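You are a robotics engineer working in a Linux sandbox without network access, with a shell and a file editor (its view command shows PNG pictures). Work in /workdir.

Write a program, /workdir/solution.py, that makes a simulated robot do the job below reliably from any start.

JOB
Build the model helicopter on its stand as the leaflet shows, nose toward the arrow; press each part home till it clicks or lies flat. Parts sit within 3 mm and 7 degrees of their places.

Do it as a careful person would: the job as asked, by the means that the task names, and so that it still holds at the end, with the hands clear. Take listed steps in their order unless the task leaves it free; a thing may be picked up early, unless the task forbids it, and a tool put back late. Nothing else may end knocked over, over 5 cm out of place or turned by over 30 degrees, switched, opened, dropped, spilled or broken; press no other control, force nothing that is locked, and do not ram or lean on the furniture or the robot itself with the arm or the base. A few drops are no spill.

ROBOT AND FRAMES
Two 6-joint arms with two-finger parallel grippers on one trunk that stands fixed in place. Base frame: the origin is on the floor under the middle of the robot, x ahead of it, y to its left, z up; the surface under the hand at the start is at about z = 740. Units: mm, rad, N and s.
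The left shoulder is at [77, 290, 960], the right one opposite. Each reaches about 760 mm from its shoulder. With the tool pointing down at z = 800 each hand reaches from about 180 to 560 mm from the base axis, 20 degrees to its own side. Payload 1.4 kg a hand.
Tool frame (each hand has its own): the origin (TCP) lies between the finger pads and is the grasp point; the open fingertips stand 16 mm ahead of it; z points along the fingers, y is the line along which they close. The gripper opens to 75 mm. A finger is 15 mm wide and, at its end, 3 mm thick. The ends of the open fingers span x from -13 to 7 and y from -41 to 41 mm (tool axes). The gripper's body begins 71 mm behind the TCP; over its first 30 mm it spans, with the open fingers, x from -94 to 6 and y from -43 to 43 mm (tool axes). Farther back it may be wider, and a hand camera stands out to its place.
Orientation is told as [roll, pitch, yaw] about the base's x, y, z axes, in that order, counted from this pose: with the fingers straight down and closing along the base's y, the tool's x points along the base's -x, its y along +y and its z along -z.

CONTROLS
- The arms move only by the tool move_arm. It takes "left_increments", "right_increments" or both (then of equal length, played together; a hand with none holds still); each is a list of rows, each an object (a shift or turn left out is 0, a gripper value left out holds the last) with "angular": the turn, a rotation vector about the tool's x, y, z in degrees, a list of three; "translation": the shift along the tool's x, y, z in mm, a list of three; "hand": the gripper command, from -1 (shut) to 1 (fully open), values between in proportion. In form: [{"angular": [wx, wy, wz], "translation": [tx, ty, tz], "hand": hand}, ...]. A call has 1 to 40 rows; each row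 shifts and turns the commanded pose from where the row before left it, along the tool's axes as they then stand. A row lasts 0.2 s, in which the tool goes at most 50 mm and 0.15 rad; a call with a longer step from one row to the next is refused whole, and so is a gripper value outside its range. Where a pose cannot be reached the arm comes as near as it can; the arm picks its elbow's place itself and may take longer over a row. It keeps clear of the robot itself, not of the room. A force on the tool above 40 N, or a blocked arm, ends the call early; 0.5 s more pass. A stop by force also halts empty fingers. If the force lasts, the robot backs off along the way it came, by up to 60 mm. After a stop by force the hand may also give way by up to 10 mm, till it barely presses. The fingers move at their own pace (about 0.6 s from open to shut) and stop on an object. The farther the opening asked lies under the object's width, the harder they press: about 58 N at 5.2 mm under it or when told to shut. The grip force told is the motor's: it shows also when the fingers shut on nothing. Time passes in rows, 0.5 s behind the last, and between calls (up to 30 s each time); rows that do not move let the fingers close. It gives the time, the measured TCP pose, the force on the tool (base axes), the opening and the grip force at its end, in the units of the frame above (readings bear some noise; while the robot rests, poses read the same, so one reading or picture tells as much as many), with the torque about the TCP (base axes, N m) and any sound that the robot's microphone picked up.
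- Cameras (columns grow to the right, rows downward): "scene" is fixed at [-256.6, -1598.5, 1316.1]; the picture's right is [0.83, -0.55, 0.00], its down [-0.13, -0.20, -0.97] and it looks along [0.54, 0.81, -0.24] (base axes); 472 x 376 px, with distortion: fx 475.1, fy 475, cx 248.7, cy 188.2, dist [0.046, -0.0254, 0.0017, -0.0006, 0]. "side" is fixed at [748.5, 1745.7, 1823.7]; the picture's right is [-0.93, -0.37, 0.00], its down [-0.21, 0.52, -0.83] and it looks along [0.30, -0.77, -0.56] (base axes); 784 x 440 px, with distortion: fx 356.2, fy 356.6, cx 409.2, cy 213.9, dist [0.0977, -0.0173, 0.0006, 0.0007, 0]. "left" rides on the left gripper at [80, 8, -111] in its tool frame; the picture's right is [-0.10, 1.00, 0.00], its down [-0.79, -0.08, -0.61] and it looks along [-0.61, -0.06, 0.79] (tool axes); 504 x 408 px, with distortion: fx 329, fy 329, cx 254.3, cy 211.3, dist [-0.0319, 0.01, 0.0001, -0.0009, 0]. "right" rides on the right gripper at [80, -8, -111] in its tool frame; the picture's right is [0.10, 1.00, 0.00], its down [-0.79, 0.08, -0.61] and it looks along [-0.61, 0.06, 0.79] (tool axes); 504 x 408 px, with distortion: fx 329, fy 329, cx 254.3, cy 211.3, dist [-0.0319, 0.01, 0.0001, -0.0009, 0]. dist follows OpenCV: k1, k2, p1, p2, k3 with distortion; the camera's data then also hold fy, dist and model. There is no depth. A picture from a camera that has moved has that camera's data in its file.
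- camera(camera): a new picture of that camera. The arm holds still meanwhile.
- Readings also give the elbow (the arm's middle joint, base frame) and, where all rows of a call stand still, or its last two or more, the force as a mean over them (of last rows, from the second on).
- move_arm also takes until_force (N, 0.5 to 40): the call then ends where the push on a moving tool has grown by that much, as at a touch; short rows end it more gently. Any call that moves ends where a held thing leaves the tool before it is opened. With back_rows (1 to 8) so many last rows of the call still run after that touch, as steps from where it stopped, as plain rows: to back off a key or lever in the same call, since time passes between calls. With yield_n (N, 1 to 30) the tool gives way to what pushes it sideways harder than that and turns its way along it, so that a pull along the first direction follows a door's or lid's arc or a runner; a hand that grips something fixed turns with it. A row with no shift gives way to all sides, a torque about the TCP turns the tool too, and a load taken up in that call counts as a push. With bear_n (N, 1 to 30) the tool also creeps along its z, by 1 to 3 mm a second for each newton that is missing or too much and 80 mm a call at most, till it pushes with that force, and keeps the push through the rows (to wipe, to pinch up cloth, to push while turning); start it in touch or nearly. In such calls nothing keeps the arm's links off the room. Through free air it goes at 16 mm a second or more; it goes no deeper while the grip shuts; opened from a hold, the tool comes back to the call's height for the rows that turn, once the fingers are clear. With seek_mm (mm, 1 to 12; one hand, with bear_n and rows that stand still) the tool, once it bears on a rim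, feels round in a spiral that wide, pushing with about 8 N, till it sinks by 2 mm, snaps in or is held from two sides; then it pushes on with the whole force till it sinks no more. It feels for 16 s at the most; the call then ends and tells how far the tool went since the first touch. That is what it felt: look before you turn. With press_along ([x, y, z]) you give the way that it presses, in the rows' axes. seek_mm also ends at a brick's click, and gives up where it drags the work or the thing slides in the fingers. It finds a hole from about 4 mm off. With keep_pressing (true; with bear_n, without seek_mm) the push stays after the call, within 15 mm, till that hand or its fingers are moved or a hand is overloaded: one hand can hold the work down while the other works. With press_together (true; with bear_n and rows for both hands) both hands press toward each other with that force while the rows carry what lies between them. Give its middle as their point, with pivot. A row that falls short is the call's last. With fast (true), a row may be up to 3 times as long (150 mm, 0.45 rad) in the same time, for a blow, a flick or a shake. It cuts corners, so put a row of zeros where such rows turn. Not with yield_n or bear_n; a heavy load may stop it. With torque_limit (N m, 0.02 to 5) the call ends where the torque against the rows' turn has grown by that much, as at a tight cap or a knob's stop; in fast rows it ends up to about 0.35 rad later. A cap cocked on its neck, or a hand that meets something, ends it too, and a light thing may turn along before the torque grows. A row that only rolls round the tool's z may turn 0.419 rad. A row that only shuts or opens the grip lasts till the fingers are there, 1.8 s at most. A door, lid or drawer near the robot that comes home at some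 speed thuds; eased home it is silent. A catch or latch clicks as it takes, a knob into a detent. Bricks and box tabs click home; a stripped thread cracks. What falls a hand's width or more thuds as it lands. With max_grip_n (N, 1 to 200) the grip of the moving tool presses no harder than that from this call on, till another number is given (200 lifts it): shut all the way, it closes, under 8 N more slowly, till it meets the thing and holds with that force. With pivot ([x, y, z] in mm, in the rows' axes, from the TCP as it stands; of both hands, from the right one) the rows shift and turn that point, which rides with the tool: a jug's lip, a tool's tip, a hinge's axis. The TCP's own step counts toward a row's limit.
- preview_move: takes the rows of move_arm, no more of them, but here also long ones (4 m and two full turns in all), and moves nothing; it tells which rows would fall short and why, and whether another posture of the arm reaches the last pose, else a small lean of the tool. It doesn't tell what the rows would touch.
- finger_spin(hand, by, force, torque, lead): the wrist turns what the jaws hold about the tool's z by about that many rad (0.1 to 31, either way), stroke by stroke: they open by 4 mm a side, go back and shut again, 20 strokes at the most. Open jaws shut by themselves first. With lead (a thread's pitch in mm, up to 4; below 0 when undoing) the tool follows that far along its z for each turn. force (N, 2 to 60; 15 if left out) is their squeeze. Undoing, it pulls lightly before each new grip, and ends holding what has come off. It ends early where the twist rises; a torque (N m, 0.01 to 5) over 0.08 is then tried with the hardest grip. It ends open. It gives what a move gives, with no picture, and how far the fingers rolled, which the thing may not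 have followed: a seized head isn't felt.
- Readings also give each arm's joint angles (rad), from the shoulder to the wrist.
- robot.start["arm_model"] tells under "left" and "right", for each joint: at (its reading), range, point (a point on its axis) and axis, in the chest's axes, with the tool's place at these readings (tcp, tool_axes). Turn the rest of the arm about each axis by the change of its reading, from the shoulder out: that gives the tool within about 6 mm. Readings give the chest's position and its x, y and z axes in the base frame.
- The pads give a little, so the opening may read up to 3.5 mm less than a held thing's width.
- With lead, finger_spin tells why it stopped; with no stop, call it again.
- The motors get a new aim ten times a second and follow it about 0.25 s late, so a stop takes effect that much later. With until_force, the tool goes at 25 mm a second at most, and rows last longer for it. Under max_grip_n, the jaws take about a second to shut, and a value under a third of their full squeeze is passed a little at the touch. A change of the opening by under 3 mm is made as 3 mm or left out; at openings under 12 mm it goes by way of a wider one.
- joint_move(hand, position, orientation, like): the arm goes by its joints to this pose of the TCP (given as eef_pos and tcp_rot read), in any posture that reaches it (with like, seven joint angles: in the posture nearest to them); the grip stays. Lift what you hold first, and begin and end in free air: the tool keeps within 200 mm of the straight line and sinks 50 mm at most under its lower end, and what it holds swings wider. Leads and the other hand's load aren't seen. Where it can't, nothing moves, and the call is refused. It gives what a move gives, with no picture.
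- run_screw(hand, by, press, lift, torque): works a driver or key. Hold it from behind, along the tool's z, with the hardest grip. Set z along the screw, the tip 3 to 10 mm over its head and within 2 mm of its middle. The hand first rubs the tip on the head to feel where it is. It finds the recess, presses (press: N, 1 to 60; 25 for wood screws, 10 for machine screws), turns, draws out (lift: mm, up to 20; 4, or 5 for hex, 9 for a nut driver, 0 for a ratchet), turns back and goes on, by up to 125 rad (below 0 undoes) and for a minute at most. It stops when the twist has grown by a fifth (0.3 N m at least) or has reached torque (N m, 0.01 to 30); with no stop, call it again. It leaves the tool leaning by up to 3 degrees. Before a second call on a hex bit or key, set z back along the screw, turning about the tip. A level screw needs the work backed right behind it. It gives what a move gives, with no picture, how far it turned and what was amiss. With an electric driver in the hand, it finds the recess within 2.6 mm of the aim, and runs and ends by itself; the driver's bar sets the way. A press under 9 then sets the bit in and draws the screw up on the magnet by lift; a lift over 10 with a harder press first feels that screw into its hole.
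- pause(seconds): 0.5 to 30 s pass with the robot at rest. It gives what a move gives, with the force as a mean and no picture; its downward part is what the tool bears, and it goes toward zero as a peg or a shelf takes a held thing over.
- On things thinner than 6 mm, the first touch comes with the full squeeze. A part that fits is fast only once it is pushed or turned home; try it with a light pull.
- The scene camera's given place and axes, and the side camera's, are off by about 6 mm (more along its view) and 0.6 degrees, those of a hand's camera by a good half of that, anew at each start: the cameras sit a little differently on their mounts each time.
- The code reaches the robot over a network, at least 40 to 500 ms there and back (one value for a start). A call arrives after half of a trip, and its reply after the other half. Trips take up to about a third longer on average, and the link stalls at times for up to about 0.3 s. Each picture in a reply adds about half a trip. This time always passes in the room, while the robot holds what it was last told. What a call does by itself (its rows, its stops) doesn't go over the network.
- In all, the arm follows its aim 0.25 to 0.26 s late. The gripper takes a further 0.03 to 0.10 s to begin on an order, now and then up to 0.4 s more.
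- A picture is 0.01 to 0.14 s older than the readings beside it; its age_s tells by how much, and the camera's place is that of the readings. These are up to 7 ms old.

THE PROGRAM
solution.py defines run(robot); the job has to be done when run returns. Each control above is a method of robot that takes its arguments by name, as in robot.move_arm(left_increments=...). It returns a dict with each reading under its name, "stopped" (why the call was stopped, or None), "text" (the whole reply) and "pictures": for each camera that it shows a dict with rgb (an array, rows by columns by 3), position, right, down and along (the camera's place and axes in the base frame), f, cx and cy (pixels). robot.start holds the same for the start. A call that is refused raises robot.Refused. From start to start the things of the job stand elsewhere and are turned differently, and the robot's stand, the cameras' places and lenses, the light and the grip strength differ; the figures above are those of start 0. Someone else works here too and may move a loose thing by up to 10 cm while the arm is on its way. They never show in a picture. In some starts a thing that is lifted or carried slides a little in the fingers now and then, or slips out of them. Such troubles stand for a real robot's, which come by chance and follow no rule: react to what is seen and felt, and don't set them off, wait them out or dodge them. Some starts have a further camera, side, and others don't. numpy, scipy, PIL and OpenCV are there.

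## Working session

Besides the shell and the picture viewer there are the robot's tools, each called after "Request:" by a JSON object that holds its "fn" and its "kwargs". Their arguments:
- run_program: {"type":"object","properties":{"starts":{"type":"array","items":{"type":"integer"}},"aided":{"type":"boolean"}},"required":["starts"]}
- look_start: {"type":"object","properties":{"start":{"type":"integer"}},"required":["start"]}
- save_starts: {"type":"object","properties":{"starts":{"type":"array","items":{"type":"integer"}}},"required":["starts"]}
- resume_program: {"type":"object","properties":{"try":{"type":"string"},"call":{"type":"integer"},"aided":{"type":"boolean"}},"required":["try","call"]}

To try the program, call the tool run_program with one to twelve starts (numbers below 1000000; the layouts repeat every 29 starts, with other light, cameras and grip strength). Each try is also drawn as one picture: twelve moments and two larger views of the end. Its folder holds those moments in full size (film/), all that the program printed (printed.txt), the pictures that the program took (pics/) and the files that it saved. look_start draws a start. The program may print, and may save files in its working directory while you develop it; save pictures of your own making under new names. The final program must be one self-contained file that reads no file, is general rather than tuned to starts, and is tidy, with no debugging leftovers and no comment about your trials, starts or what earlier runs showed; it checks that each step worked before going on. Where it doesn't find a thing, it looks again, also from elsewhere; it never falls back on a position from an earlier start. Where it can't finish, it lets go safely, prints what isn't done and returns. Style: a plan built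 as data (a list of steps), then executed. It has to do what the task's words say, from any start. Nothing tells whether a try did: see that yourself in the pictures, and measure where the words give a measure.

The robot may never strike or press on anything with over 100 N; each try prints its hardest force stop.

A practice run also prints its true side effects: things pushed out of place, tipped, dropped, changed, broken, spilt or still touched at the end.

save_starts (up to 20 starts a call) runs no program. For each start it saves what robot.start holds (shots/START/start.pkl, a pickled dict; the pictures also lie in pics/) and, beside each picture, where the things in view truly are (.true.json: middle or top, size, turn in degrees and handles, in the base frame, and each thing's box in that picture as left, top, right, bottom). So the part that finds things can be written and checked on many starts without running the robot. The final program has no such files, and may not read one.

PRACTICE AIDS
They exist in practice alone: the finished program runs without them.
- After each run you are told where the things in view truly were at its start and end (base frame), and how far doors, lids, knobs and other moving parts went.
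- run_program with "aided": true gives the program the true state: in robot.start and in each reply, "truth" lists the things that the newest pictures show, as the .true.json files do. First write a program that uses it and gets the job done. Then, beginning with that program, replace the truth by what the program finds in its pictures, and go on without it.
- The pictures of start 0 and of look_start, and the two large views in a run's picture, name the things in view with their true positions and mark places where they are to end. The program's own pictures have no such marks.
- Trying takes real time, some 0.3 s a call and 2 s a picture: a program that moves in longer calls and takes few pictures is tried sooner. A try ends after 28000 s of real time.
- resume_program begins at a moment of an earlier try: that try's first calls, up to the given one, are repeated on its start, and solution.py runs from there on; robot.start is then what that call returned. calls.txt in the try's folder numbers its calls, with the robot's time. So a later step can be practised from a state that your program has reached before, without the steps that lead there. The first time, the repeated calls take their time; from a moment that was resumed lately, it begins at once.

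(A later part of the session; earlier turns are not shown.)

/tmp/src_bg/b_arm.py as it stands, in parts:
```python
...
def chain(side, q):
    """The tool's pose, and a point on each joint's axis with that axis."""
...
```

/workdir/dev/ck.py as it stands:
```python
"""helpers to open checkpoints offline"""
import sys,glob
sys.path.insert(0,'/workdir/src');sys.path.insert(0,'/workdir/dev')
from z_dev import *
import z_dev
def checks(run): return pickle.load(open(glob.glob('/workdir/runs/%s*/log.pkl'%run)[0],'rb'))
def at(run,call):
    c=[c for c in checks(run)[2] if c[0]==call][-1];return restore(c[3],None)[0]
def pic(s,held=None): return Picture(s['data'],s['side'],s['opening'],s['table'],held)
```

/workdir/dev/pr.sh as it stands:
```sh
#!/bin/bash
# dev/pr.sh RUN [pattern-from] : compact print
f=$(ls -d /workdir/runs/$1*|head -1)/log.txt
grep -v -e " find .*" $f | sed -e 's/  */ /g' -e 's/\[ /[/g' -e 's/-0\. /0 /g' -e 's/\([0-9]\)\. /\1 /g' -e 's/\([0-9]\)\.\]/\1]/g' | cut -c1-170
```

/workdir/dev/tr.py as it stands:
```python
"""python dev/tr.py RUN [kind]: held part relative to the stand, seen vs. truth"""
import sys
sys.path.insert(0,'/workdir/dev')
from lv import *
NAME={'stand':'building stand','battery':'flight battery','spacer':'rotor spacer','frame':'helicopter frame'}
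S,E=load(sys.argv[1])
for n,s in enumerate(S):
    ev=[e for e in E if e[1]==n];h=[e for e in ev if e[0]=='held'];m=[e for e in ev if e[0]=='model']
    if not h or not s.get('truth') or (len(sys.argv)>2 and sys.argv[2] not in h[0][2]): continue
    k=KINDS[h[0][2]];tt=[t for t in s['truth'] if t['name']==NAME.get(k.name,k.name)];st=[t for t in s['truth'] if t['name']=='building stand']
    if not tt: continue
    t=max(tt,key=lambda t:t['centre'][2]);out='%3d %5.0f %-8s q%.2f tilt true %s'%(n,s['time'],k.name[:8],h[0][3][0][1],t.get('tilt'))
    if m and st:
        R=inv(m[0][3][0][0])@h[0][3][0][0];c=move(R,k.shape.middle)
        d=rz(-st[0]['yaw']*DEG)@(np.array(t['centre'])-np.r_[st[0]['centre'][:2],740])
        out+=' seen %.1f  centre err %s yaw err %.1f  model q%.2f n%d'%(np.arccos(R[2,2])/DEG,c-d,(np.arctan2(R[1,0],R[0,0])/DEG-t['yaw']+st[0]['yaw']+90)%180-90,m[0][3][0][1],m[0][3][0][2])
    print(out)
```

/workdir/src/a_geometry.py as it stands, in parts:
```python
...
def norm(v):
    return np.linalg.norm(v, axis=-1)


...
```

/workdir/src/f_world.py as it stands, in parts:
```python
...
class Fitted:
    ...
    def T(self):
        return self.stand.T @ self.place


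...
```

View /workdir/v/a.png

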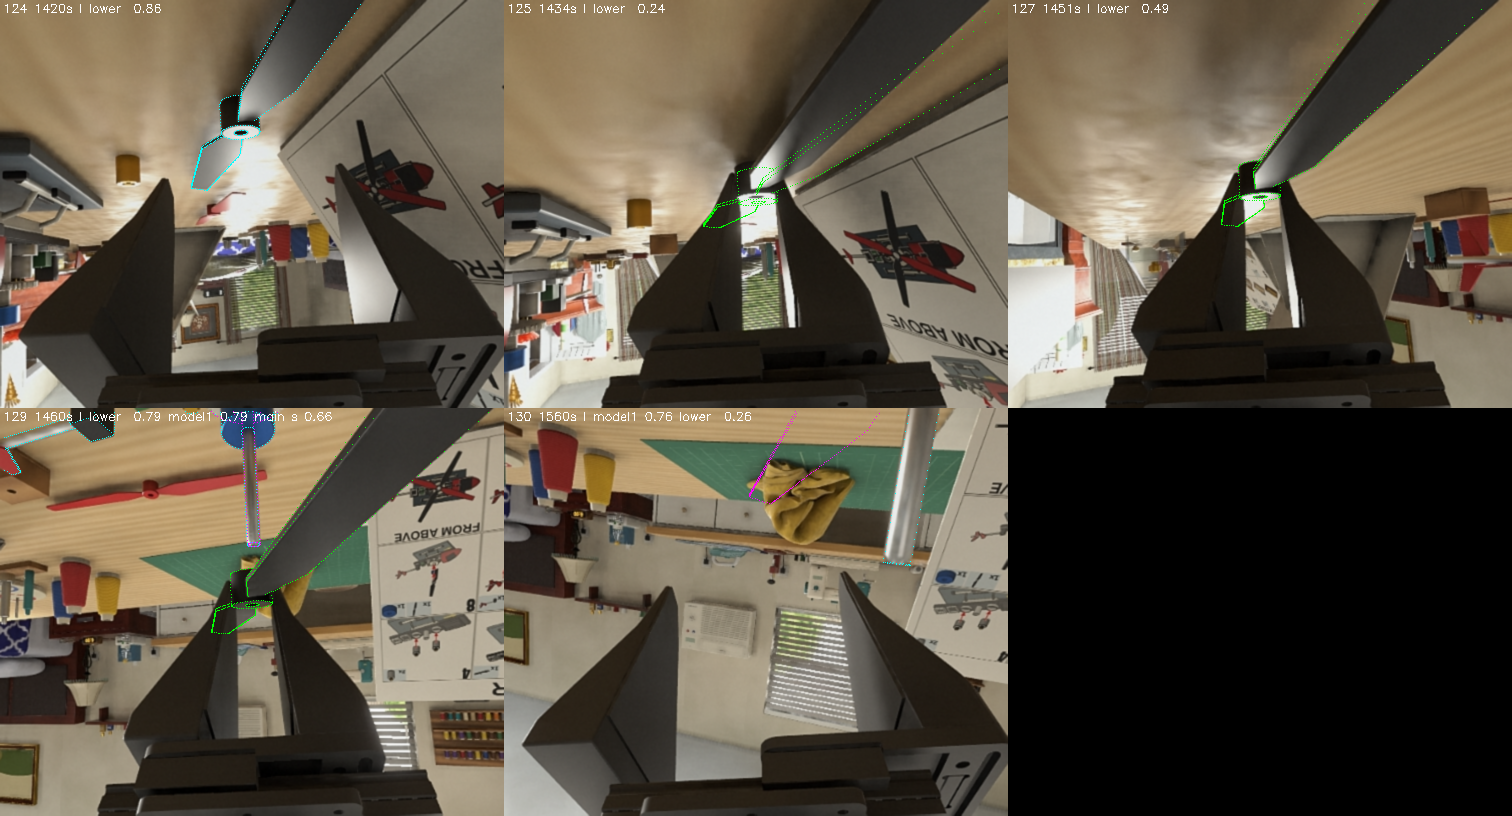

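View /workdir/v/b.png

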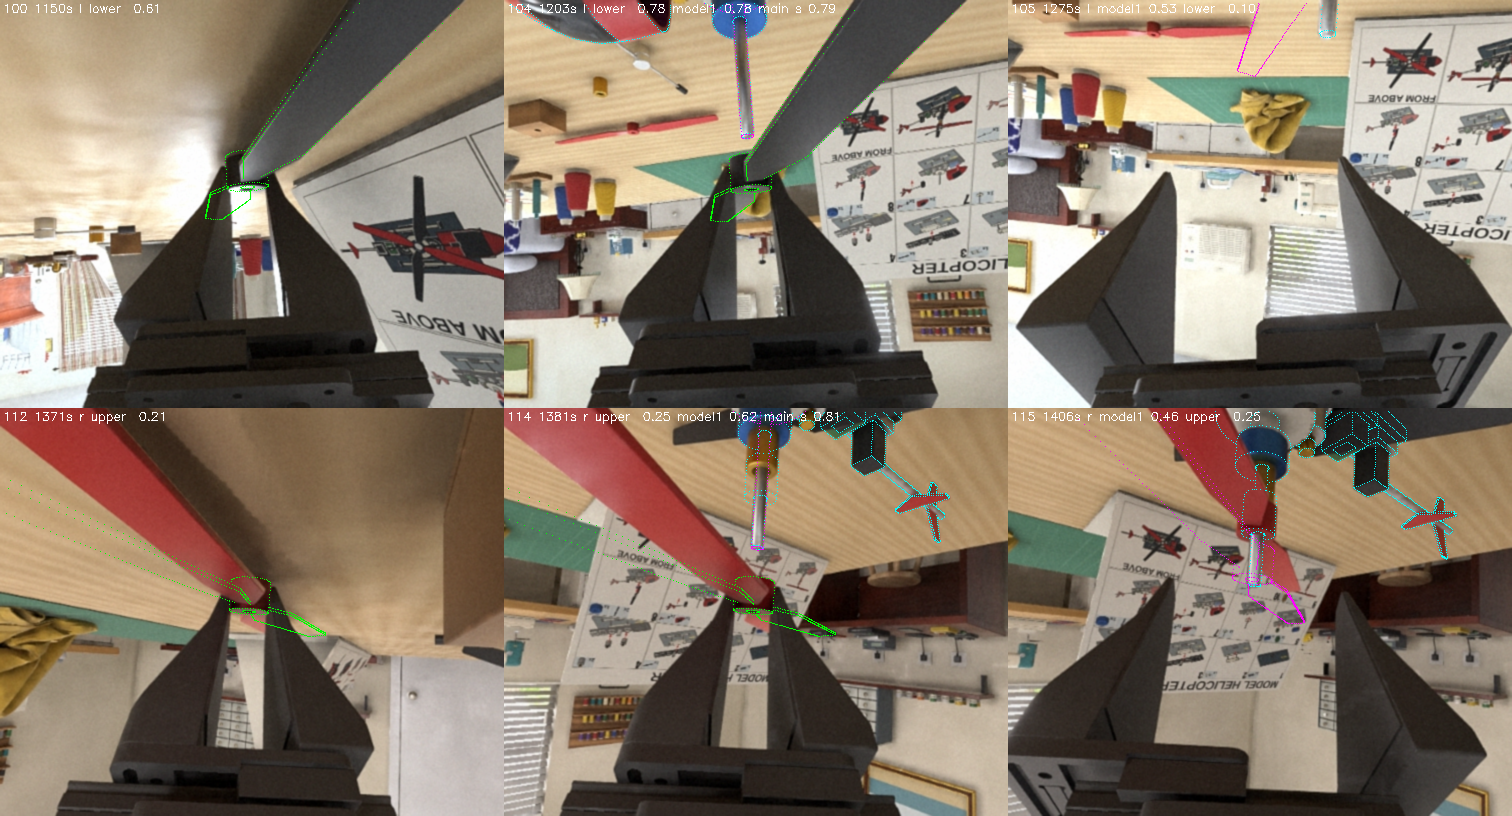

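```bash
cd /workdir; export OMP_NUM_THREADS=1; for s in 2 5; do python dev/sm.py 023_start$s | sed -e 's/R\[[^]]*\] q/R/' -e 's/{find \([a-z]*\) [^[]*/{find /g'| cut -c1-200; done
```

```text
##### 023_start2
146/61 landing gear l+0w29 l+0w29: q0.7
198/73 landing gear l+0w29: |9 L1 s3 SNAP P17 h0.9 R 0.69 0.73
232/94 frame l+0w32 l+0w32: q0.66
260/108 frame l+0w31: |2 SNAP P17 h-0.3 R 0.64 0.68
297/128 motor l+45w18 l-45w18: q0.49
322/141 motor l-45w17: SLID(0.68 0.85 111 [-2.4 -5.3 -1 1.4 0.1 -2]) |9 L3 s1 SNAP P17 h-1.0 R 0.67 0.86
370/165 motor r-30w18 r+59w18: q0.68
402/178 motor r+59w17: |9 L1 s2 SNAP P17 h0.1 R 0.65 0.62
452/204 receiver r+25w21 r+25w21: q0.75
481/218 receiver r+24w21: |2 SNAP P12 h0.8 R 0.74 0.84
517/237 battery l+0w23 l+0w23: q0.89
548/250 battery l+0w23: |6 L2 s1 P7 h0.8 R 0.58 0.92
580/268 main shaft r+15/t14w5 r+4w5 r-45w13 r+59w13: q0.42
615/283 main shaft r+3w5 r-45w13 r+59w13:
636/296 main shaft r-45w13 r+59w13: q0.61
660/310 main shaft r+60w12: |22 L3 s4 SNAP P22 h0.4 R 0.00 0.00
716/333 canopy l-35s-18w46 l-35w46: {missed [2.8 -0.1 3.8] 64.7 [1.1 -0.9 4.4]} {wide None 0.7} {not there} {find [584.1 513.6 740]}
758/352 canopy l-25s-18w46 l-25w46: {not there} {find [561.9 521.2 740]}
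770/357 canopy l-10s-18w46 l-10w46: q0.47
794/372 canopy l-10w46: |11 s1 SNAP P17 h-0.6 R 0.61 0.64
839/396 tail boom r+37/t34w5 r+55/t-55w5 r+29w15 r+29w15: {> the right forearm leant on something, up to 15 N} {> stopped in row 29 (right hand): the arm was blocked (forearm on something outside)} {T
859/399 tail boom r+37/t34w5 r+55/t-55w5 r+29w15 r+29w15: q0.73
881/413 tail boom r+58/t-58w4 r+29w15 r+29w15: SLID(0.64 0.79 140 [2.1 2.2 1.3 -0.8 0.3 1.6])
908/428 tail boom r+29w15 r+29w15: q0.77
931/440 tail boom r+30w15: |10 L13 s3 SNAP P17 h1.5 {stand moved} R 0.77 0.77
1002/473 swashplate l+19w24 l+19w24: q0.83
1038/490 swashplate l+20w23: |61 s1 P7 h0.6 R 0.57 0.81
1086/522 lower rotor l+45w17 l+45w17: down [0.2 0 8.9] None [0.6 0.2 0.2] {missed [0.2 0 8.9] 28.4 [0.6 0.2 0.2]} {not there} {find [663.6 161.9 740]} {find [64}
1151/543 lower rotor l+40w17 l+40w17: q0.31
1188/572 lower rotor l+39w16: {stand?} {find model10 0.35 [320.2 10 740]}
1224/589 lower rotor l+40w16: SLID(0.57 0.71 202 [-3.2 -0.9 -1 -0.2 -0.8 0.5]) |58 L1 s56 L7 s54 L14
1316/627 lower rotor l+40w16: |56 L1 s3 P22 h2.7
1365/653 lower rotor l+43w16: |57 L4 s49 L5 s54 L5 s55
1439/682 lower rotor l+43w16 l+4w17 l+4w17: SLID(0.23 0.78 209 [-1.3 -4.5 -3.7 1.8 0.2 -1.3]) {not there} {find [420.8 267.2 740]}
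1463/696 lower rotor l+4w17 l+4w17: q0.68
1482/706 lower rotor l+4w16: |57 L1 s3 P32 h-0.8 R 0.59 0.79
1537/739 spacer l+19w14 l+19w14: q0.63
1560/751 spacer l+20w13: |41 L1 s2 P7 h2.1 R 0.60 0.78
1600/777 upper rotor SW:r-40/t38 r+40w17 r+40w17: {swung [-1.4 -1.6 2.7] None} {find [658.4 -128.8 740]}
1647/795 upper rotor r+35w17 r+35w17: q0.74
1673/810 upper rotor r+35w16: |25 L1 s24 L3 s-2 P7 h-7.0 R 0.72 0.16
1723/835 flybar r+4w15 r+4w15: q0.63
1745/846 flybar r+5w14: SLID(0.62 0.78 135 [-0.2 -1.6 -1.1 0 0.4 0.8]) |4 s4 SNAP P17 h1.8 R 0.79 0.85
##### 023_start5
157/62 motor r+45s33w18 r+45w18 l-40w18 l+50w18: q0.63
224/76 motor r+45w17 l-40w18 l+50w18: SLID(0.65 0.75 110 [0.2 0 1.5 -2.7 0.1 3.7])
253/94 landing gear r+19w29 r+19w29: q0.66
281/105 landing gear r+19w29: |8 L1 s5 P32 h2.5
331/129 landing gear r+19w29: |2 s3 SNAP P17 h0.4 R 0.61 0.75
364/148 upper rotor SW:r-45/t43 r+45w17 r+45w17 r+25w17 r+25w17: {swung [-4.4 -1.2 -2.9] None} {find None None}
412/166 frame l+14w13 l+14w13 r+0w32 r+0w32: q0.79
449/182 frame l+15w12 r+0w32 r+0w32:
476/197 frame r+0w32 r+0w32: q0.7
510/209 frame r+0w31: |1 s2 SNAP P17 h-0.2 R 0.65 0.71
554/233 motor l-40w18 l+50w18: {route cost 1.18} q0.76
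588/247 motor l+50w17: |3 s1 SNAP P17 h0.6 R 0.64 0.67
637/269 motor r+35w18 r-54w18: q0.61
671/283 motor r-54w17: |5 s7 L9 s11 L5 s10 L9 s13
773/325 motor r-55w17: |8 L1 s9 L10 s12 L2 s12
851/362 motor r-54w17: |6 L14 SNAP P32 h0.5 R 0.66 0.78
936/399 receiver r+25w21 r+25w21: {wide None 0.75} q0.57
967/415 receiver r+25w21: SLID(0.53 0.65 76 [-0.2 -2.6 0.5 -0.3 0.1 1.2]) {stand moved} |6 L13 s3 SNAP P17 h0.7 {> right hand out of reach, approached as far as the arm can: row 1 (row 1: the arm can'
1041/449 battery l+35w45 l+35w45 r+0w23 r+0w23: q0.86
1071/460 battery l+35w45 r+0w23 r+0w23:
1100/475 battery r+0w23 r+0w23: q0.87
1135/489 battery r+0w23: |5 L14
1198/518 battery r+0w23: |5 L12 s0 P7 h-0.2 R 0.62 0.91
1257/546 main shaft r-45w13 r+59w13: q0.5
1296/571 main shaft r+60w12: SLID(0.57 0.77 196 [-0.1 -0.3 -0.3 -4.1 0.1 -2.1]) {stand moved} |24 L2 s2 SNAP P17 h-0.5 R 0.58 0.68
1379/623 canopy l+0w46 l+0w46 r+4w46 r+4w46: q0.74
1407/635 canopy l+0w46 r+4w46 r+4w46:
1429/649 canopy r+4w46 r+4w46: q0.47
1462/661 canopy r+5w46: |9 s6 L5 s2 SNAP P17 h-0.2 R 0.52 0.67
1530/693 tail boom r+25w15 r+25w15: q0.65
1551/704 tail boom r+25w15: |9 L14
1618/731 tail boom r+25w15: |9 L8 s2 SNAP P17 h0.7 R 0.63 0.67
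1674/760 swashplate l+45w24 l+45w24: q0.96
1710/774 swashplate l+45w23: |60 s1 P7 h1.8 R 0.69 0.82
1766/806 lower rotor SW:l-35/t33 l+45w17 l+45w17: {swung [-3.1 -1.3 1.2] None} {find [604.8 169.4 740]} {find [66}
1840/824 lower rotor l+45w17 l+45w17: q0.83
1874/850 lower rotor l+45w16: |47 s2 P7 h5.7
1928/879 lower rotor l+45w16: |45 s1 P7 h3.2
1973/904 lower rotor l+45w16: |48 s2 P7 h3.5
2022/931 lower rotor l+46w16 r+19w17 r+19w17: SLID(0.25 0.63 202 [-2.8 -3.2 -2 0.3 -0.7 0.6])
2049/945 lower rotor r+19w17 r+19w17: q0.76
2083/958 lower rotor r+19w16: |44 s2 P7 h3.0
2130/983 lower rotor r+19w16: |48 s2 P7 h2.2 R 0.37 0.26
2180/1013 spacer r+19w14 r+19w14: down [-1.3 0.9 -22.4] None [-6.7 -3.2 10.4] {missed [-1.3 1.1 -22.8] 26.5 [-3.5 -1.3 4.6]}
2200/1023 spacer r-19w14 r-19w14: {route cost 2.32} q0.49
2225/1034 spacer r-19w13: |34 s0 P7 h1.5 R 0.56 0.73 {find [66}
2307/1060 upper rotor SW:r+35 r+35w17 r+35w17: {swung [-2.5 -3.6 2.5] None} {find [653.6 -274.4 740]}
2342/1086 upper rotor r+10w17 r+10w17 r+25w17 r+25w17: q0.66
2369/1100 upper rotor r+10w16 r+25w17 r+25w17: {wide None 0.6} {not there} {find [433 -308.3 7}
2397/1115 upper rotor r+25w17 r+25w17: q0.62
2418/1126 upper rotor r+24w16: |13 s2 P7 h7.8
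2455/1144 upper rotor r+24w16: |16 s2 P7 h6.4
2488/1163 upper rotor r+24w16: |15 s2 P7 h1.4 R 0.37 0.68
2523/1185 flybar r-19w15 r-19w15: {route cost 3.54} q0.72
2547/1196 flybar r-19w14: {route cost 17.9} |1 s2 SNAP P17 h0.2 R 0.55 0.70
```

```bash
cd /workdir; export OMP_NUM_THREADS=1; for s in 6 11; do python dev/sm.py 023_start$s | sed -e 's/R\[[^]]*\] q/R/' -e 's/{find \([a-z]*\) [^[]*/{find /g'| cut -c1-200; done;  python dev/sm.py 023_start3 | head -22 | sed -e 's/R\[[^]]*\] q/R/' -e 's/{find \([a-z]*\) [^[]*/{find /g'| cut -c1-200
```

```text
##### 023_start6
135/65 landing gear l+0w29 l+0w29: q0.74
185/76 landing gear l+0w29: |4 SNAP P17 h1.2 R 0.69 0.78
217/97 frame l+25w13 l+25w13: q0.72
236/109 frame l+24w12: |2 SNAP P17 h0.8 R 0.71 0.79
265/128 motor l+40w18 l-50w18: q0.62
284/139 motor l-49w17: SLID(0.64 0.74 113 [0.2 1.4 0.3 -1 0 0.5]) |10 L8 s3 SNAP P32 h1.0 R 0.69 0.84
343/171 motor r-20w18 r+70w18: q0.51
371/184 motor r+69w17: |9 L2 s4 {> stopped in row 13 (right hand): the force on the tool passed its limit at 41 N (the read} P32 h3.2
427/217 motor r+70w17: SLID(0.51 0.78 113 [0.3 3.5 -0.4 -3 0 2.1]) |9 L1 s3 P22 h87.1
495/254 motor r+66w17: SLID(0.12 0.78 115 [-1.2 -7.8 1.5 5.9 0.4 8.7])
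501/258 motor r-15w17 l+45w18 l-45w18: {not there} {find [349.3 -261.3 749.1]}
520/271 motor l+45w18 l-45w18: q0.65
554/286 motor l-44w17: {stand moved} |3 s3 SNAP P12 h1.6 R 0.68 0.81
586/306 receiver r+40w15 r+40w15: {wide 0.52 0.84} q0.71
615/320 receiver r+40w15: |6 L13 s2 SNAP P17 h1.5 POP R 0.64 0.62
680/359 battery l+0w23 l+0w23: q0.85
708/371 battery l+0w23: |6 L13 s2 P32 h0.6 R 0.59 0.94
773/407 main shaft r-45w13 r+59w13: q0.51
805/423 main shaft r+59w12: {stand moved} |17 s17 L5 s4 P7 h-8.8
888/468 main shaft r+59/t-3w12: {stand moved} |17 POP s2 P22 h0.8
939/495 main shaft r+59w12: |18 s2 P22 h3.4
988/522 main shaft r-45w12 l+50w5 l-54w5: {wide None 0.57} {not there} {find [336.2 -257.7 770.3]}
1008/535 main shaft l+50w5 l-54w5: q0.71
1045/549 main shaft l-54w4: |17 s-0 SNAP P32 h-1.4 R 0.60 0.57
1095/578 canopy l+14w46 l+14w46: q0.73
1120/591 canopy l+14w46: {stand moved} |9 s3 SNAP P32 h1.0 R 0.62 0.71
1162/616 tail boom r+54/t-54w5 r+39/t35w5 l+25w15 l+25w15: q0.65
1193/628 tail boom r+39/t34w4 l+25w15 l+25w15:
1218/644 tail boom l+25w15 l+25w15: q0.73
1252/659 tail boom l+24w15: |8 L1 s2 SNAP P32 h-0.2 {> left hand out of reach, approached as far as the arm can: row 1 (row 1: the arm can't ta} R 0.60 0.77
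1298/686 swashplate r+45w24 r+45w24: q0.94
1326/698 swashplate r+45w22: |57 s2 P27 h8.2
1390/732 swashplate r+45w22: |57 s1 P22 h4.7
1446/764 swashplate r+44w22: |60 s1 P27 h4.1
1510/801 swashplate r+44w22 l+14w24 l+14w24: {wide None 0.73} {not there} {find [280.4 -36 740]}
1533/815 swashplate l+14w24 l+14w24: q0.85
1565/828 swashplate l+15w23: |59 s2 P32 h0.5 R 0.63 0.85
1620/863 lower rotor SW:l-35/t-33 l+40w17 l+40w17: {swung [-1 -1 1.7] None} {find [604.9 305.6 740]} {find [67}
1679/877 lower rotor l+40w17 l+40w17: q0.7
1708/901 lower rotor l+40w16 l+14w17 l+14w17:
1732/915 lower rotor l+14w17 l+14w17: q0.79
1751/927 lower rotor l+14w16: |49 s3 P32 h-2.9 R 0.64 0.78
1805/962 upper rotor SW:r+45 r+45w17 r+45w17 l-10w17 l-10w17: {swung [-12.3 2 -3.8] None} {find [670.2 -2.7 740]}
1839/975 spacer r+50w14 r+50w14: q0.73
1856/989 spacer r+50w13: SLID(0.75 0.84 44 [0.3 -2.9 -0.2 -0.5 0 1.6]) |41 L14
1911/1018 spacer r+53w13: |41 L3 s0 P7 h-15.2 R 0.57 0.45 {find [63}
1986/1054 upper rotor r+45w17 r+45w17: q0.26
2009/1079 upper rotor r+45w16: |25 L3 s-9 P7 h-15.5 R 0.58 0.23
2045/1101 flybar l+19w15 l+19w15: q0.77
2079/1117 flybar l+19w14: |10 L6 s4 SNAP P32 h1.4 R 0.56 0.74
##### 023_start11
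167/62 landing gear l+0w29 l+0w29: q0.81
219/73 landing gear l+0w29: |9 L1 s6 P32 h3.4
266/95 landing gear l+0w29: |9 L2 s6 SNAP P17 h0.9 R 0.77 0.79
304/116 tail boom l+39/t34w5 l+39/t34w5 l-44/t-44w5 l+45/t45w5 r+4w15 r+4w15: q0.69
337/131 tail boom l+38/t33w4 l-44/t-44w5 l+45/t45w5 r+4w15 r+4w15: {wide None 0.65}
362/144 frame l+0w32 l+0w32: q0.83
396/157 frame l+0w31: |2 SNAP P17 h0.0 R 0.73 0.77
433/177 motor r-40w18 r+50w18: q0.72
478/193 motor r+49w17: |2 s2 SNAP P12 h0.6 R 0.67 0.57
520/213 motor r+0w18 r+0w18 l+45w18 l-45w18: q0.83
558/230 motor r+0w17 l+45w18 l-45w18: {not there} {find [376.8 -272.1 749.1]}
586/245 motor l+45w18 l-45w18: q0.62
630/261 motor l-44w17: |10 L12 s3 SNAP P12 h1.2 R 0.80 0.81
697/292 receiver r+0w21 r+0w21: q0.81
732/304 receiver r+0w21: |5 L14
790/329 receiver r+0w21: |5 L12 s2 SNAP P17 h0.5 R 0.75 0.87
854/359 battery l+4w23 l+4w23: q0.91
894/373 battery l+5w23: |5 L10 s-0 P7 h-0.6 R 0.69 0.83
##### 023_start3
130/61 landing gear l+0w29 l+0w29: q0.79
179/71 landing gear l+0w29: |4 SNAP P17 h1.5 R 0.75 0.85
208/91 frame l+0w32 l+0w32: q0.83
232/105 frame l+0w31: |2 SNAP P17 h0.2 R 0.74 0.79
263/123 motor r-30w18 r+59w18: q0.76
292/136 motor r+59w17: {stand moved} |9 L1 s3 SNAP P17 h1.6 POP R 0.64 0.53
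328/156 motor l+40w18 l-50w18: q0.6
355/168 motor l-49w17: SLID(0.61 0.69 118 [0.3 1 0.3 -0.6 0 0.8]) |9 L3 s4 SNAP P32 h1.4 R 0.73 0.77
404/193 receiver r+0w21 r+0w21: q0.87
430/206 receiver r+0w21: {stand moved} |6 L1 s2 SNAP P32 h0.5 R 0.76 0.83
477/233 battery l+19w23 l+19w23: q0.89
504/244 battery l+19w23: |5 L2 s1 P32 h-0.1 R 0.62 0.93
549/269 main shaft r+15/t-14w5 r+4w5 r-45w13 r+59w13: q0.5
583/284 main shaft r+3w4 r-45w13 r+59w13:
606/297 main shaft r-45w13 r+59w13: q0.68
622/307 main shaft r+60w12: |16 {> stopped in row 4 (right hand): the held thing left the tool} {DROPPED} {find [477}
680/325 main shaft r-42/t28s-18w5 r+75w5: q0.55
711/354 main shaft r+73w4: {stand moved} |16 s1 SNAP P22 h-0.9 R 0.58 0.68
759/378 canopy l+10w46 l+10w46: q0.7
785/390 canopy l+9w46: {stand moved} |9 s8 L1 s4 SNAP P32 h1.3 R 0.58 0.69
846/423 tail boom r-34/t-34w5 r+55/t55w5 l+10w15 l+10w15: q0.6
```

```bash
cd /workdir; dev/pr.sh 023_start3 | awk '$1>=305 && $1<=328' | cut -c1-130; echo; dev/pr.sh 023_start6 | awk '($1>=395 && $1<=428) || ($1>=445 && $1<=495)|| ($1>=660 && $1<=680)' | cut -c1-230; echo;  dev/pr.sh 023_start5 | awk '($1>=1905 && $1<=1928) || ($1>=2440 && $1<=2455)' | cut -c1-130
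```

```text
 308 land [-0.2 -0.3 0.2] [-0.3 0.4 8.9] h 9.44 F [-0.5 -1.8 2.3]
 310 leg [-0.3 0.4 0 ] [2.2 -2.1 5.6] h 5.65 F [-0.9 0.5 0 ] [1.4 -2.1] drag 0.8 push 2.3
 313 slide [0.6 -1.9 0.1] [1 2 1] h 2.94 F [-2.7 -6.9 7.6]
 314 press 7 [0.4 -2.1 0.2] [0.9 2.1 1.4] h 2.52 F [-2.3 -5.7 4.6]
 318 press 12 [1.2 -1.8 0.4] [0.4 1.2 -1.3] h 1.79 F [-3.1 -6.4 12.4]
 320 > heard: snap
 320 press 17 [0.9 -1.6 1 ] [-0.5 0.5 -3.5] h 0.85 F [-4 -7.1 17.5]
 324 relaxed [-0.2 -3 1.1] [1.4 2.8 1.6] h 1.59 F [-4.8 -7.6 0.1]
 326 > heard: pop
 328 model [0 0 0.1 -1.2 -0.4 1.4] q 0.64 340
 328 locate motor [0.7 -1.8 0.1 -2.9 -0.7 1.6] q 0.53 95
 328 RESULT motor [0.7 -1.8 0 -2.9 -0.7 1.6] q 0.64 0.53
 328 CHECK 156
 328 == motor l+40w18 l-50w18

 396 land [-0.2 -0.8 0.5] [1.1 3.9 8.1] h 8.91 F [-2.2 -2.9 3.3]
 398 leg [-0.4 -1 0.2] [1.4 1 6.8] h 6.8 F [1.3 1.7 -0.6] [-0.7 -2.4] drag 0.8 push 2.3
 399 leg [-0.2 -0.3 -0.1] [-0.4 3.8 2 ] h 2.2 F [0 -0.7 0.8] [1.5 2 ] drag 1.26 push 3.76
 402 slide [0 -4.5 2.7] [3 8.7 2.1] h 3.74 F [-7.3 -9.4 6.4]
 404 press 7 [0 -4.5 2.8] [3 8.5 1.4] h 2.99 F [-5.4 -7.6 6.2]
 408 press 12 [1.7 -4.2 3.2] [1.7 8.9 -1.4] h 1.96 F [-8.6 -11.1 13.6]
 411 press 17 [2.7 -4.3 4 ] [1.1 9.2 -3 ] h 1.52 F [-9.3 -12.3 17.9]
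 414 press 22 [3.8 -3.9 4 ] [-0.4 8.8 -6 ] h -0.41 F [-11.1 -13.7 22.2]
 417 press 27 [4.8 -3.7 4.4] [-1.5 8.7 -8.5] h -2.0 F [-9.1 -12.3 26.2]
 420 > stopped in row 13 (right hand): the force on the tool passed its limit at 41 N (the readings are from after the stop)
 420 press 32 [3.3 -6.9 6.7] [1.4 13 9.8] h 10.3 F [-0.7 -1.8 2.1]
 421 relaxed [4.6 -4.8 5.6] [1.1 11.6 2.6] h 3.18 F [-1.7 -1.6 2.3]
 427 CHECK 217
 427 == motor r+70w17
 458 land [0.7 -2.4 -0.2] [5.2 4.3 7.9] h 8.54 F [-0.7 -0.9 2.5]
 460 leg [0.2 -0.3 -0.2] [-2 -1.5 5 ] h 4.95 F [2.1 2.6 -0.6] [-3.1 -2.6] drag 0.8 push 2.3
 463 slide [-0.7 -2.4 -1.5] [6.7 1.9 0.2] h 2.52 F [-12.5 -10.6 9.3]
 465 press 7 [-0.5 -3.1 -1.5] [7.9 2.1 1.6] h 2.61 F [-8.9 -7.6 4.1]
 470 press 12 [-1.7 -1.6 -2 ] [7.7 2.4 -3 ] h 1.26 F [-15.4 -12.7 17.1]
 472 press 17 [-1.8 -1.5 -1.9] [7.7 2.5 -3 ] h 0.95 F [-15.6 -13.1 15.9]
 476 press 22 [-2.3 -0.6 -1.8] [10.7 3.8 -12 ] h -6.86 F [-11.7 -9.5 20.5]
 483 relaxed [4.6 -17.7 -1.5] [39.1 34.4 87.1] h 87.1 F [0 -0.2 -0.8]
 495 CHECK 254
 495 == motor r+66w17
 660 leg [-0.3 -0.6 -0.1] [2.2 -2.9 1 ] h 1.43 F [0.2 2.5 1.6] [2.2 -1.1] drag 1.1 push 3.06
 664 slide [1.3 -0.6 -0.2] [2.4 -0.9 0.4] h 1.99 F [-4.2 -1.8 6.5]
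 666 press 7 [1.5 -0.8 0 ] [2.3 -0.7 -0.2] h 1.41 F [-5.6 -4 6.4]
 669 press 12 [0.9 -1.9 0.1] [1.2 -0.3 -2.5] h 0.77 F [-4.5 -1.6 13.1]
 671 > heard: snap
 671 press 17 [0 -2.3 0 ] [0 -0.8 -4.4] h 0.07 F [-6.3 -3.9 18 ]
 676 relaxed [1 -1.2 -0.2] [3 -0.7 1.5] h 1.51 F [-4.3 -3.1 -0.2]
 676 > heard: pop
 679 moving
 680 model [0 0.2 0.5 1.6 1.4 2.9] q 0.64 686
 680 locate receiver [-1.1 -0.1 -0.5 -0.4 -0.8 0.5] q 0.62 87
 680 RESULT receiver [-1.1 -0.1 -0.5 -0.4 -0.8 0.5] q 0.64 0.62
 680 CHECK 359
 680 == battery l+0w23 l+0w23

 1918 slide [0 -0.6 0.1] [0.7 0 0.7] h 2.15 F [-1.9 -0.3 5.6]
 1920 press 7 [0.1 -0.7 0.2] [0.6 0.1 0.2] h 1.45 F [-2.2 1.3 5.1]
 1923 relaxed [0 -2 0.2] [2 0.3 5.7] h 5.7 F [-1.9 0.2 -1.1]
 1928 CHECK 879
 1928 == lower rotor l+45w16
 2440 land [0.2 0.3 -0.1] [-0.7 -0.7 13 ] h 13.16 F [2 0.6 0.6]
 2447 slide [-0.1 -0.3 -0.1] [0.3 -0.6 0.8] h 2.17 F [0.8 -0.5 5.6]
 2449 press 7 [-0.3 -0.4 0.1] [0 0.2 0.5] h 1.66 F [-1.2 -0.5 4.5]
 2451 relaxed [-0.9 -1.2 0 ] [0.5 0.9 7.8] h 7.79 F [0.1 -0.2 -0.5]
 2455 CHECK 1144
 2455 == upper rotor r+24w16
```

```bash
cd /workdir; export OMP_NUM_THREADS=1; grep -n -A3 "forearm leant" runs/023_start2/log.txt | cut -c1-250; cat > /tmp/p2.py <<'E'
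import sys
sys.path.insert(0,'/workdir/dev')
from ck import *
b=at('023_start2',399);h=b.hands['right'];T,P,A=chain('right',h.q);print(h.q*10,T[:3,3],P,sep='\n')
b=at('023_start2',396);h=b.hands['right'];T,P,A=chain('right',h.q);print(h.q*10,T[:3,3],h.parked,b.world.stand.T[:3,3])
S,E,C=checks('023_start2');last=None
for n,s in enumerate(S):
    t=[(t['centre'],t['yaw']) for t in s['truth'] if t['name']=='building stand']
    if t and (last is None or norm(np.subtract(t[0][0],last))>1.5): print(n,int(s['time']),t);last=t[0][0]
for run in ('023_start5',):
  S,E,C=checks(run);last={}
  for n,s in enumerate(S):
    for t in s['truth']:
        if t['name'] in('lower rotor','upper rotor') and t['centre'][2]>800 and abs(t['yaw']-last.get(t['name'],999))>1.5: print(n,int(s['time']),t['name'],t['centre'],t['yaw']);last[t['name']]=t['yaw']
E
python /tmp/p2.py; python dev/tr.py 023_start0 tail; for s in 0 2 3 5 6; do python dev/tr.py 023_start$s rotor | grep seen; done
```

```text
205:  859    > the right forearm leant on something, up to 15 N
206-  859    > stopped in row 29 (right hand): the arm was blocked (forearm on something outside)
207-  859 TROUBLE the right hand met something on its way
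208-  859 CHECK 399
[-2.8  7.9 14.4  3.3 10.3  2.5]
[ 585.1 -352.1  844.5]
[[  60.  -300.   960. ]
 [  79.2 -305.5  960. ]
 [ 259.3 -357.5 1145.9]
 [ 480.7 -421.5 1043.4]
 [ 520.1 -432.8  981.8]
 [ 520.1 -432.8  981.8]]
[-7.1 -2.9 20.  13.  15.6 -0.1] [ 199.8 -418.7  996. ] True [400.8  72.4 740. ]
0 12 [([385.0, 79.0, 749.0], 47.0)]
89 1131 [([304.0, 16.0, 749.0], 62.0)]
116 1878 lower rotor [518.0, -66.0, 950.0] -8.0
117 1882 lower rotor [506.0, -98.0, 912.0] -10.0
121 1978 lower rotor [509.0, -94.0, 919.0] -12.0
127 2088 lower rotor [508.0, -126.0, 951.0] 167.0
128 2090 lower rotor [509.0, -98.0, 919.0] 169.0
129 2134 lower rotor [507.0, -125.0, 950.0] 166.0
130 2136 lower rotor [509.0, -99.0, 922.0] 169.0
131 2179 lower rotor [509.0, -97.0, 851.0] -145.0
133 2199 lower rotor [509.0, -97.0, 851.0] -134.0
149 2377 upper rotor [384.0, -334.0, 802.0] -1.0
154 2427 upper rotor [509.0, -125.0, 946.0] 77.0
155 2430 upper rotor [509.0, -98.0, 916.0] 80.0
156 2456 upper rotor [508.0, -122.0, 943.0] 78.0
157 2461 upper rotor [509.0, -99.0, 914.0] 80.0
158 2489 upper rotor [507.0, -120.0, 946.0] 78.0
159 2492 upper rotor [511.0, -100.0, 919.0] 80.0
160 2523 upper rotor [509.0, -97.0, 883.0] 56.0
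 69   762 tail boo q0.71 tilt true 0
 74   810 tail boo q0.72 tilt true 0
 79   861 tail boo q0.71 tilt true 0
 84   909 tail boo q0.68 tilt true 0
 89   966 tail boo q0.68 tilt true 0
 94  1019 tail boo q0.75 tilt true 1
 99  1066 tail boo q0.70 tilt true 0
104  1106 tail boo q0.76 tilt true 0
106  1110 tail boo q0.76 tilt true 5 seen 0.4  centre err [ 3.5 -0.7  6.3] yaw err -0.4  model q0.72 n781
108  1155 tail boo q0.81 tilt true 4 seen 0.1  centre err [ 3.5 -0.8  6.9] yaw err 0.5  model q0.71 n769
110  1204 tail boo q0.79 tilt true 4 seen 0.4  centre err [ 4.6 -0.7  7.3] yaw err 0.4  model q0.72 n771
112  1267 tail boo q0.65 tilt true 4
117  1310 tail boo q0.72 tilt true 0 seen 0.1  centre err [ 0.7 -1.8  0.5] yaw err -0.4  model q0.78 n906
129  1460 lower ro q0.79 tilt true 1 seen 1.2  centre err [-1.1 -3.1  1.3] yaw err -3.6  model q0.79 n280
 98  1197 lower ro q0.64 tilt true 0 seen 0.9  centre err [-98.4  44.7   1.2] yaw err 14.1  model q0.07 n330
106  1237 lower ro q0.71 tilt true 1 seen 2.0  centre err [-0.1  2.6  1. ] yaw err -2.1  model q0.75 n307
108  1320 lower ro q0.79 tilt true 2 seen 2.5  centre err [-0.3  2.3  1. ] yaw err -1.2  model q0.75 n310
110  1370 lower ro q0.77 tilt true 1 seen 0.5  centre err [0.2 3.1 1.6] yaw err -1.0  model q0.76 n261
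117  1490 lower ro q0.69 tilt true 0 seen 0.3  centre err [0.9 0.5 0.8] yaw err -2.7  model q0.64 n986
129  1684 upper ro q0.70 tilt true 1 seen 1.2  centre err [-1.2 -0.2  1. ] yaw err -2.1  model q0.80 n293
102  1159 lower ro q0.75 tilt true 1 seen 0.3  centre err [1.1 4.8 1.2] yaw err -1.8  model q0.81 n206
104  1203 lower ro q0.78 tilt true 1 seen 0.2  centre err [1.  4.7 1.1] yaw err -2.2  model q0.78 n252
114  1381 upper ro q0.25 tilt true 2 seen 0.2  centre err [ 1.  -2.2  0.2] yaw err 11.6  model q0.62 n449
117  1883 lower ro q0.80 tilt true 0 seen 0.5  centre err [0.3 1.1 1.1] yaw err -2.7  model q0.73 n321
119  1933 lower ro q0.80 tilt true 0 seen 0.2  centre err [0.3 0.9 1.2] yaw err -2.7  model q0.74 n270
121  1978 lower ro q0.80 tilt true 1 seen 0.8  centre err [-0.3  1.7  0.7] yaw err -1.5  model q0.81 n263
128  2091 lower ro q0.78 tilt true 1 seen 0.5  centre err [0.6 0.5 0.5] yaw err -1.9  model q0.61 n747
130  2137 lower ro q0.80 tilt true 1 seen 0.7  centre err [0.1 0.8 0.5] yaw err -2.0  model q0.59 n703
155  2430 upper ro q0.80 tilt true 1 seen 0.3  centre err [-0.5  0.2  0.6] yaw err -2.0  model q0.54 n447
157  2461 upper ro q0.79 tilt true 0 seen 0.3  centre err [-0.8  0.8  1.3] yaw err -1.7  model q0.53 n459
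159  2492 upper ro q0.79 tilt true 0 seen 0.3  centre err [-0.5  0.4  1.2] yaw err -2.2  model q0.51 n454
128  1760 lower ro q0.78 tilt true 0 seen 0.2  centre err [-0.7 -1.8  1.4] yaw err -3.4  model q0.67 n811
148  2017 upper ro q0.75 tilt true 0 seen 0.6  centre err [ 3.1 -2.7  1.8] yaw err -3.2  model q0.62 n309
```

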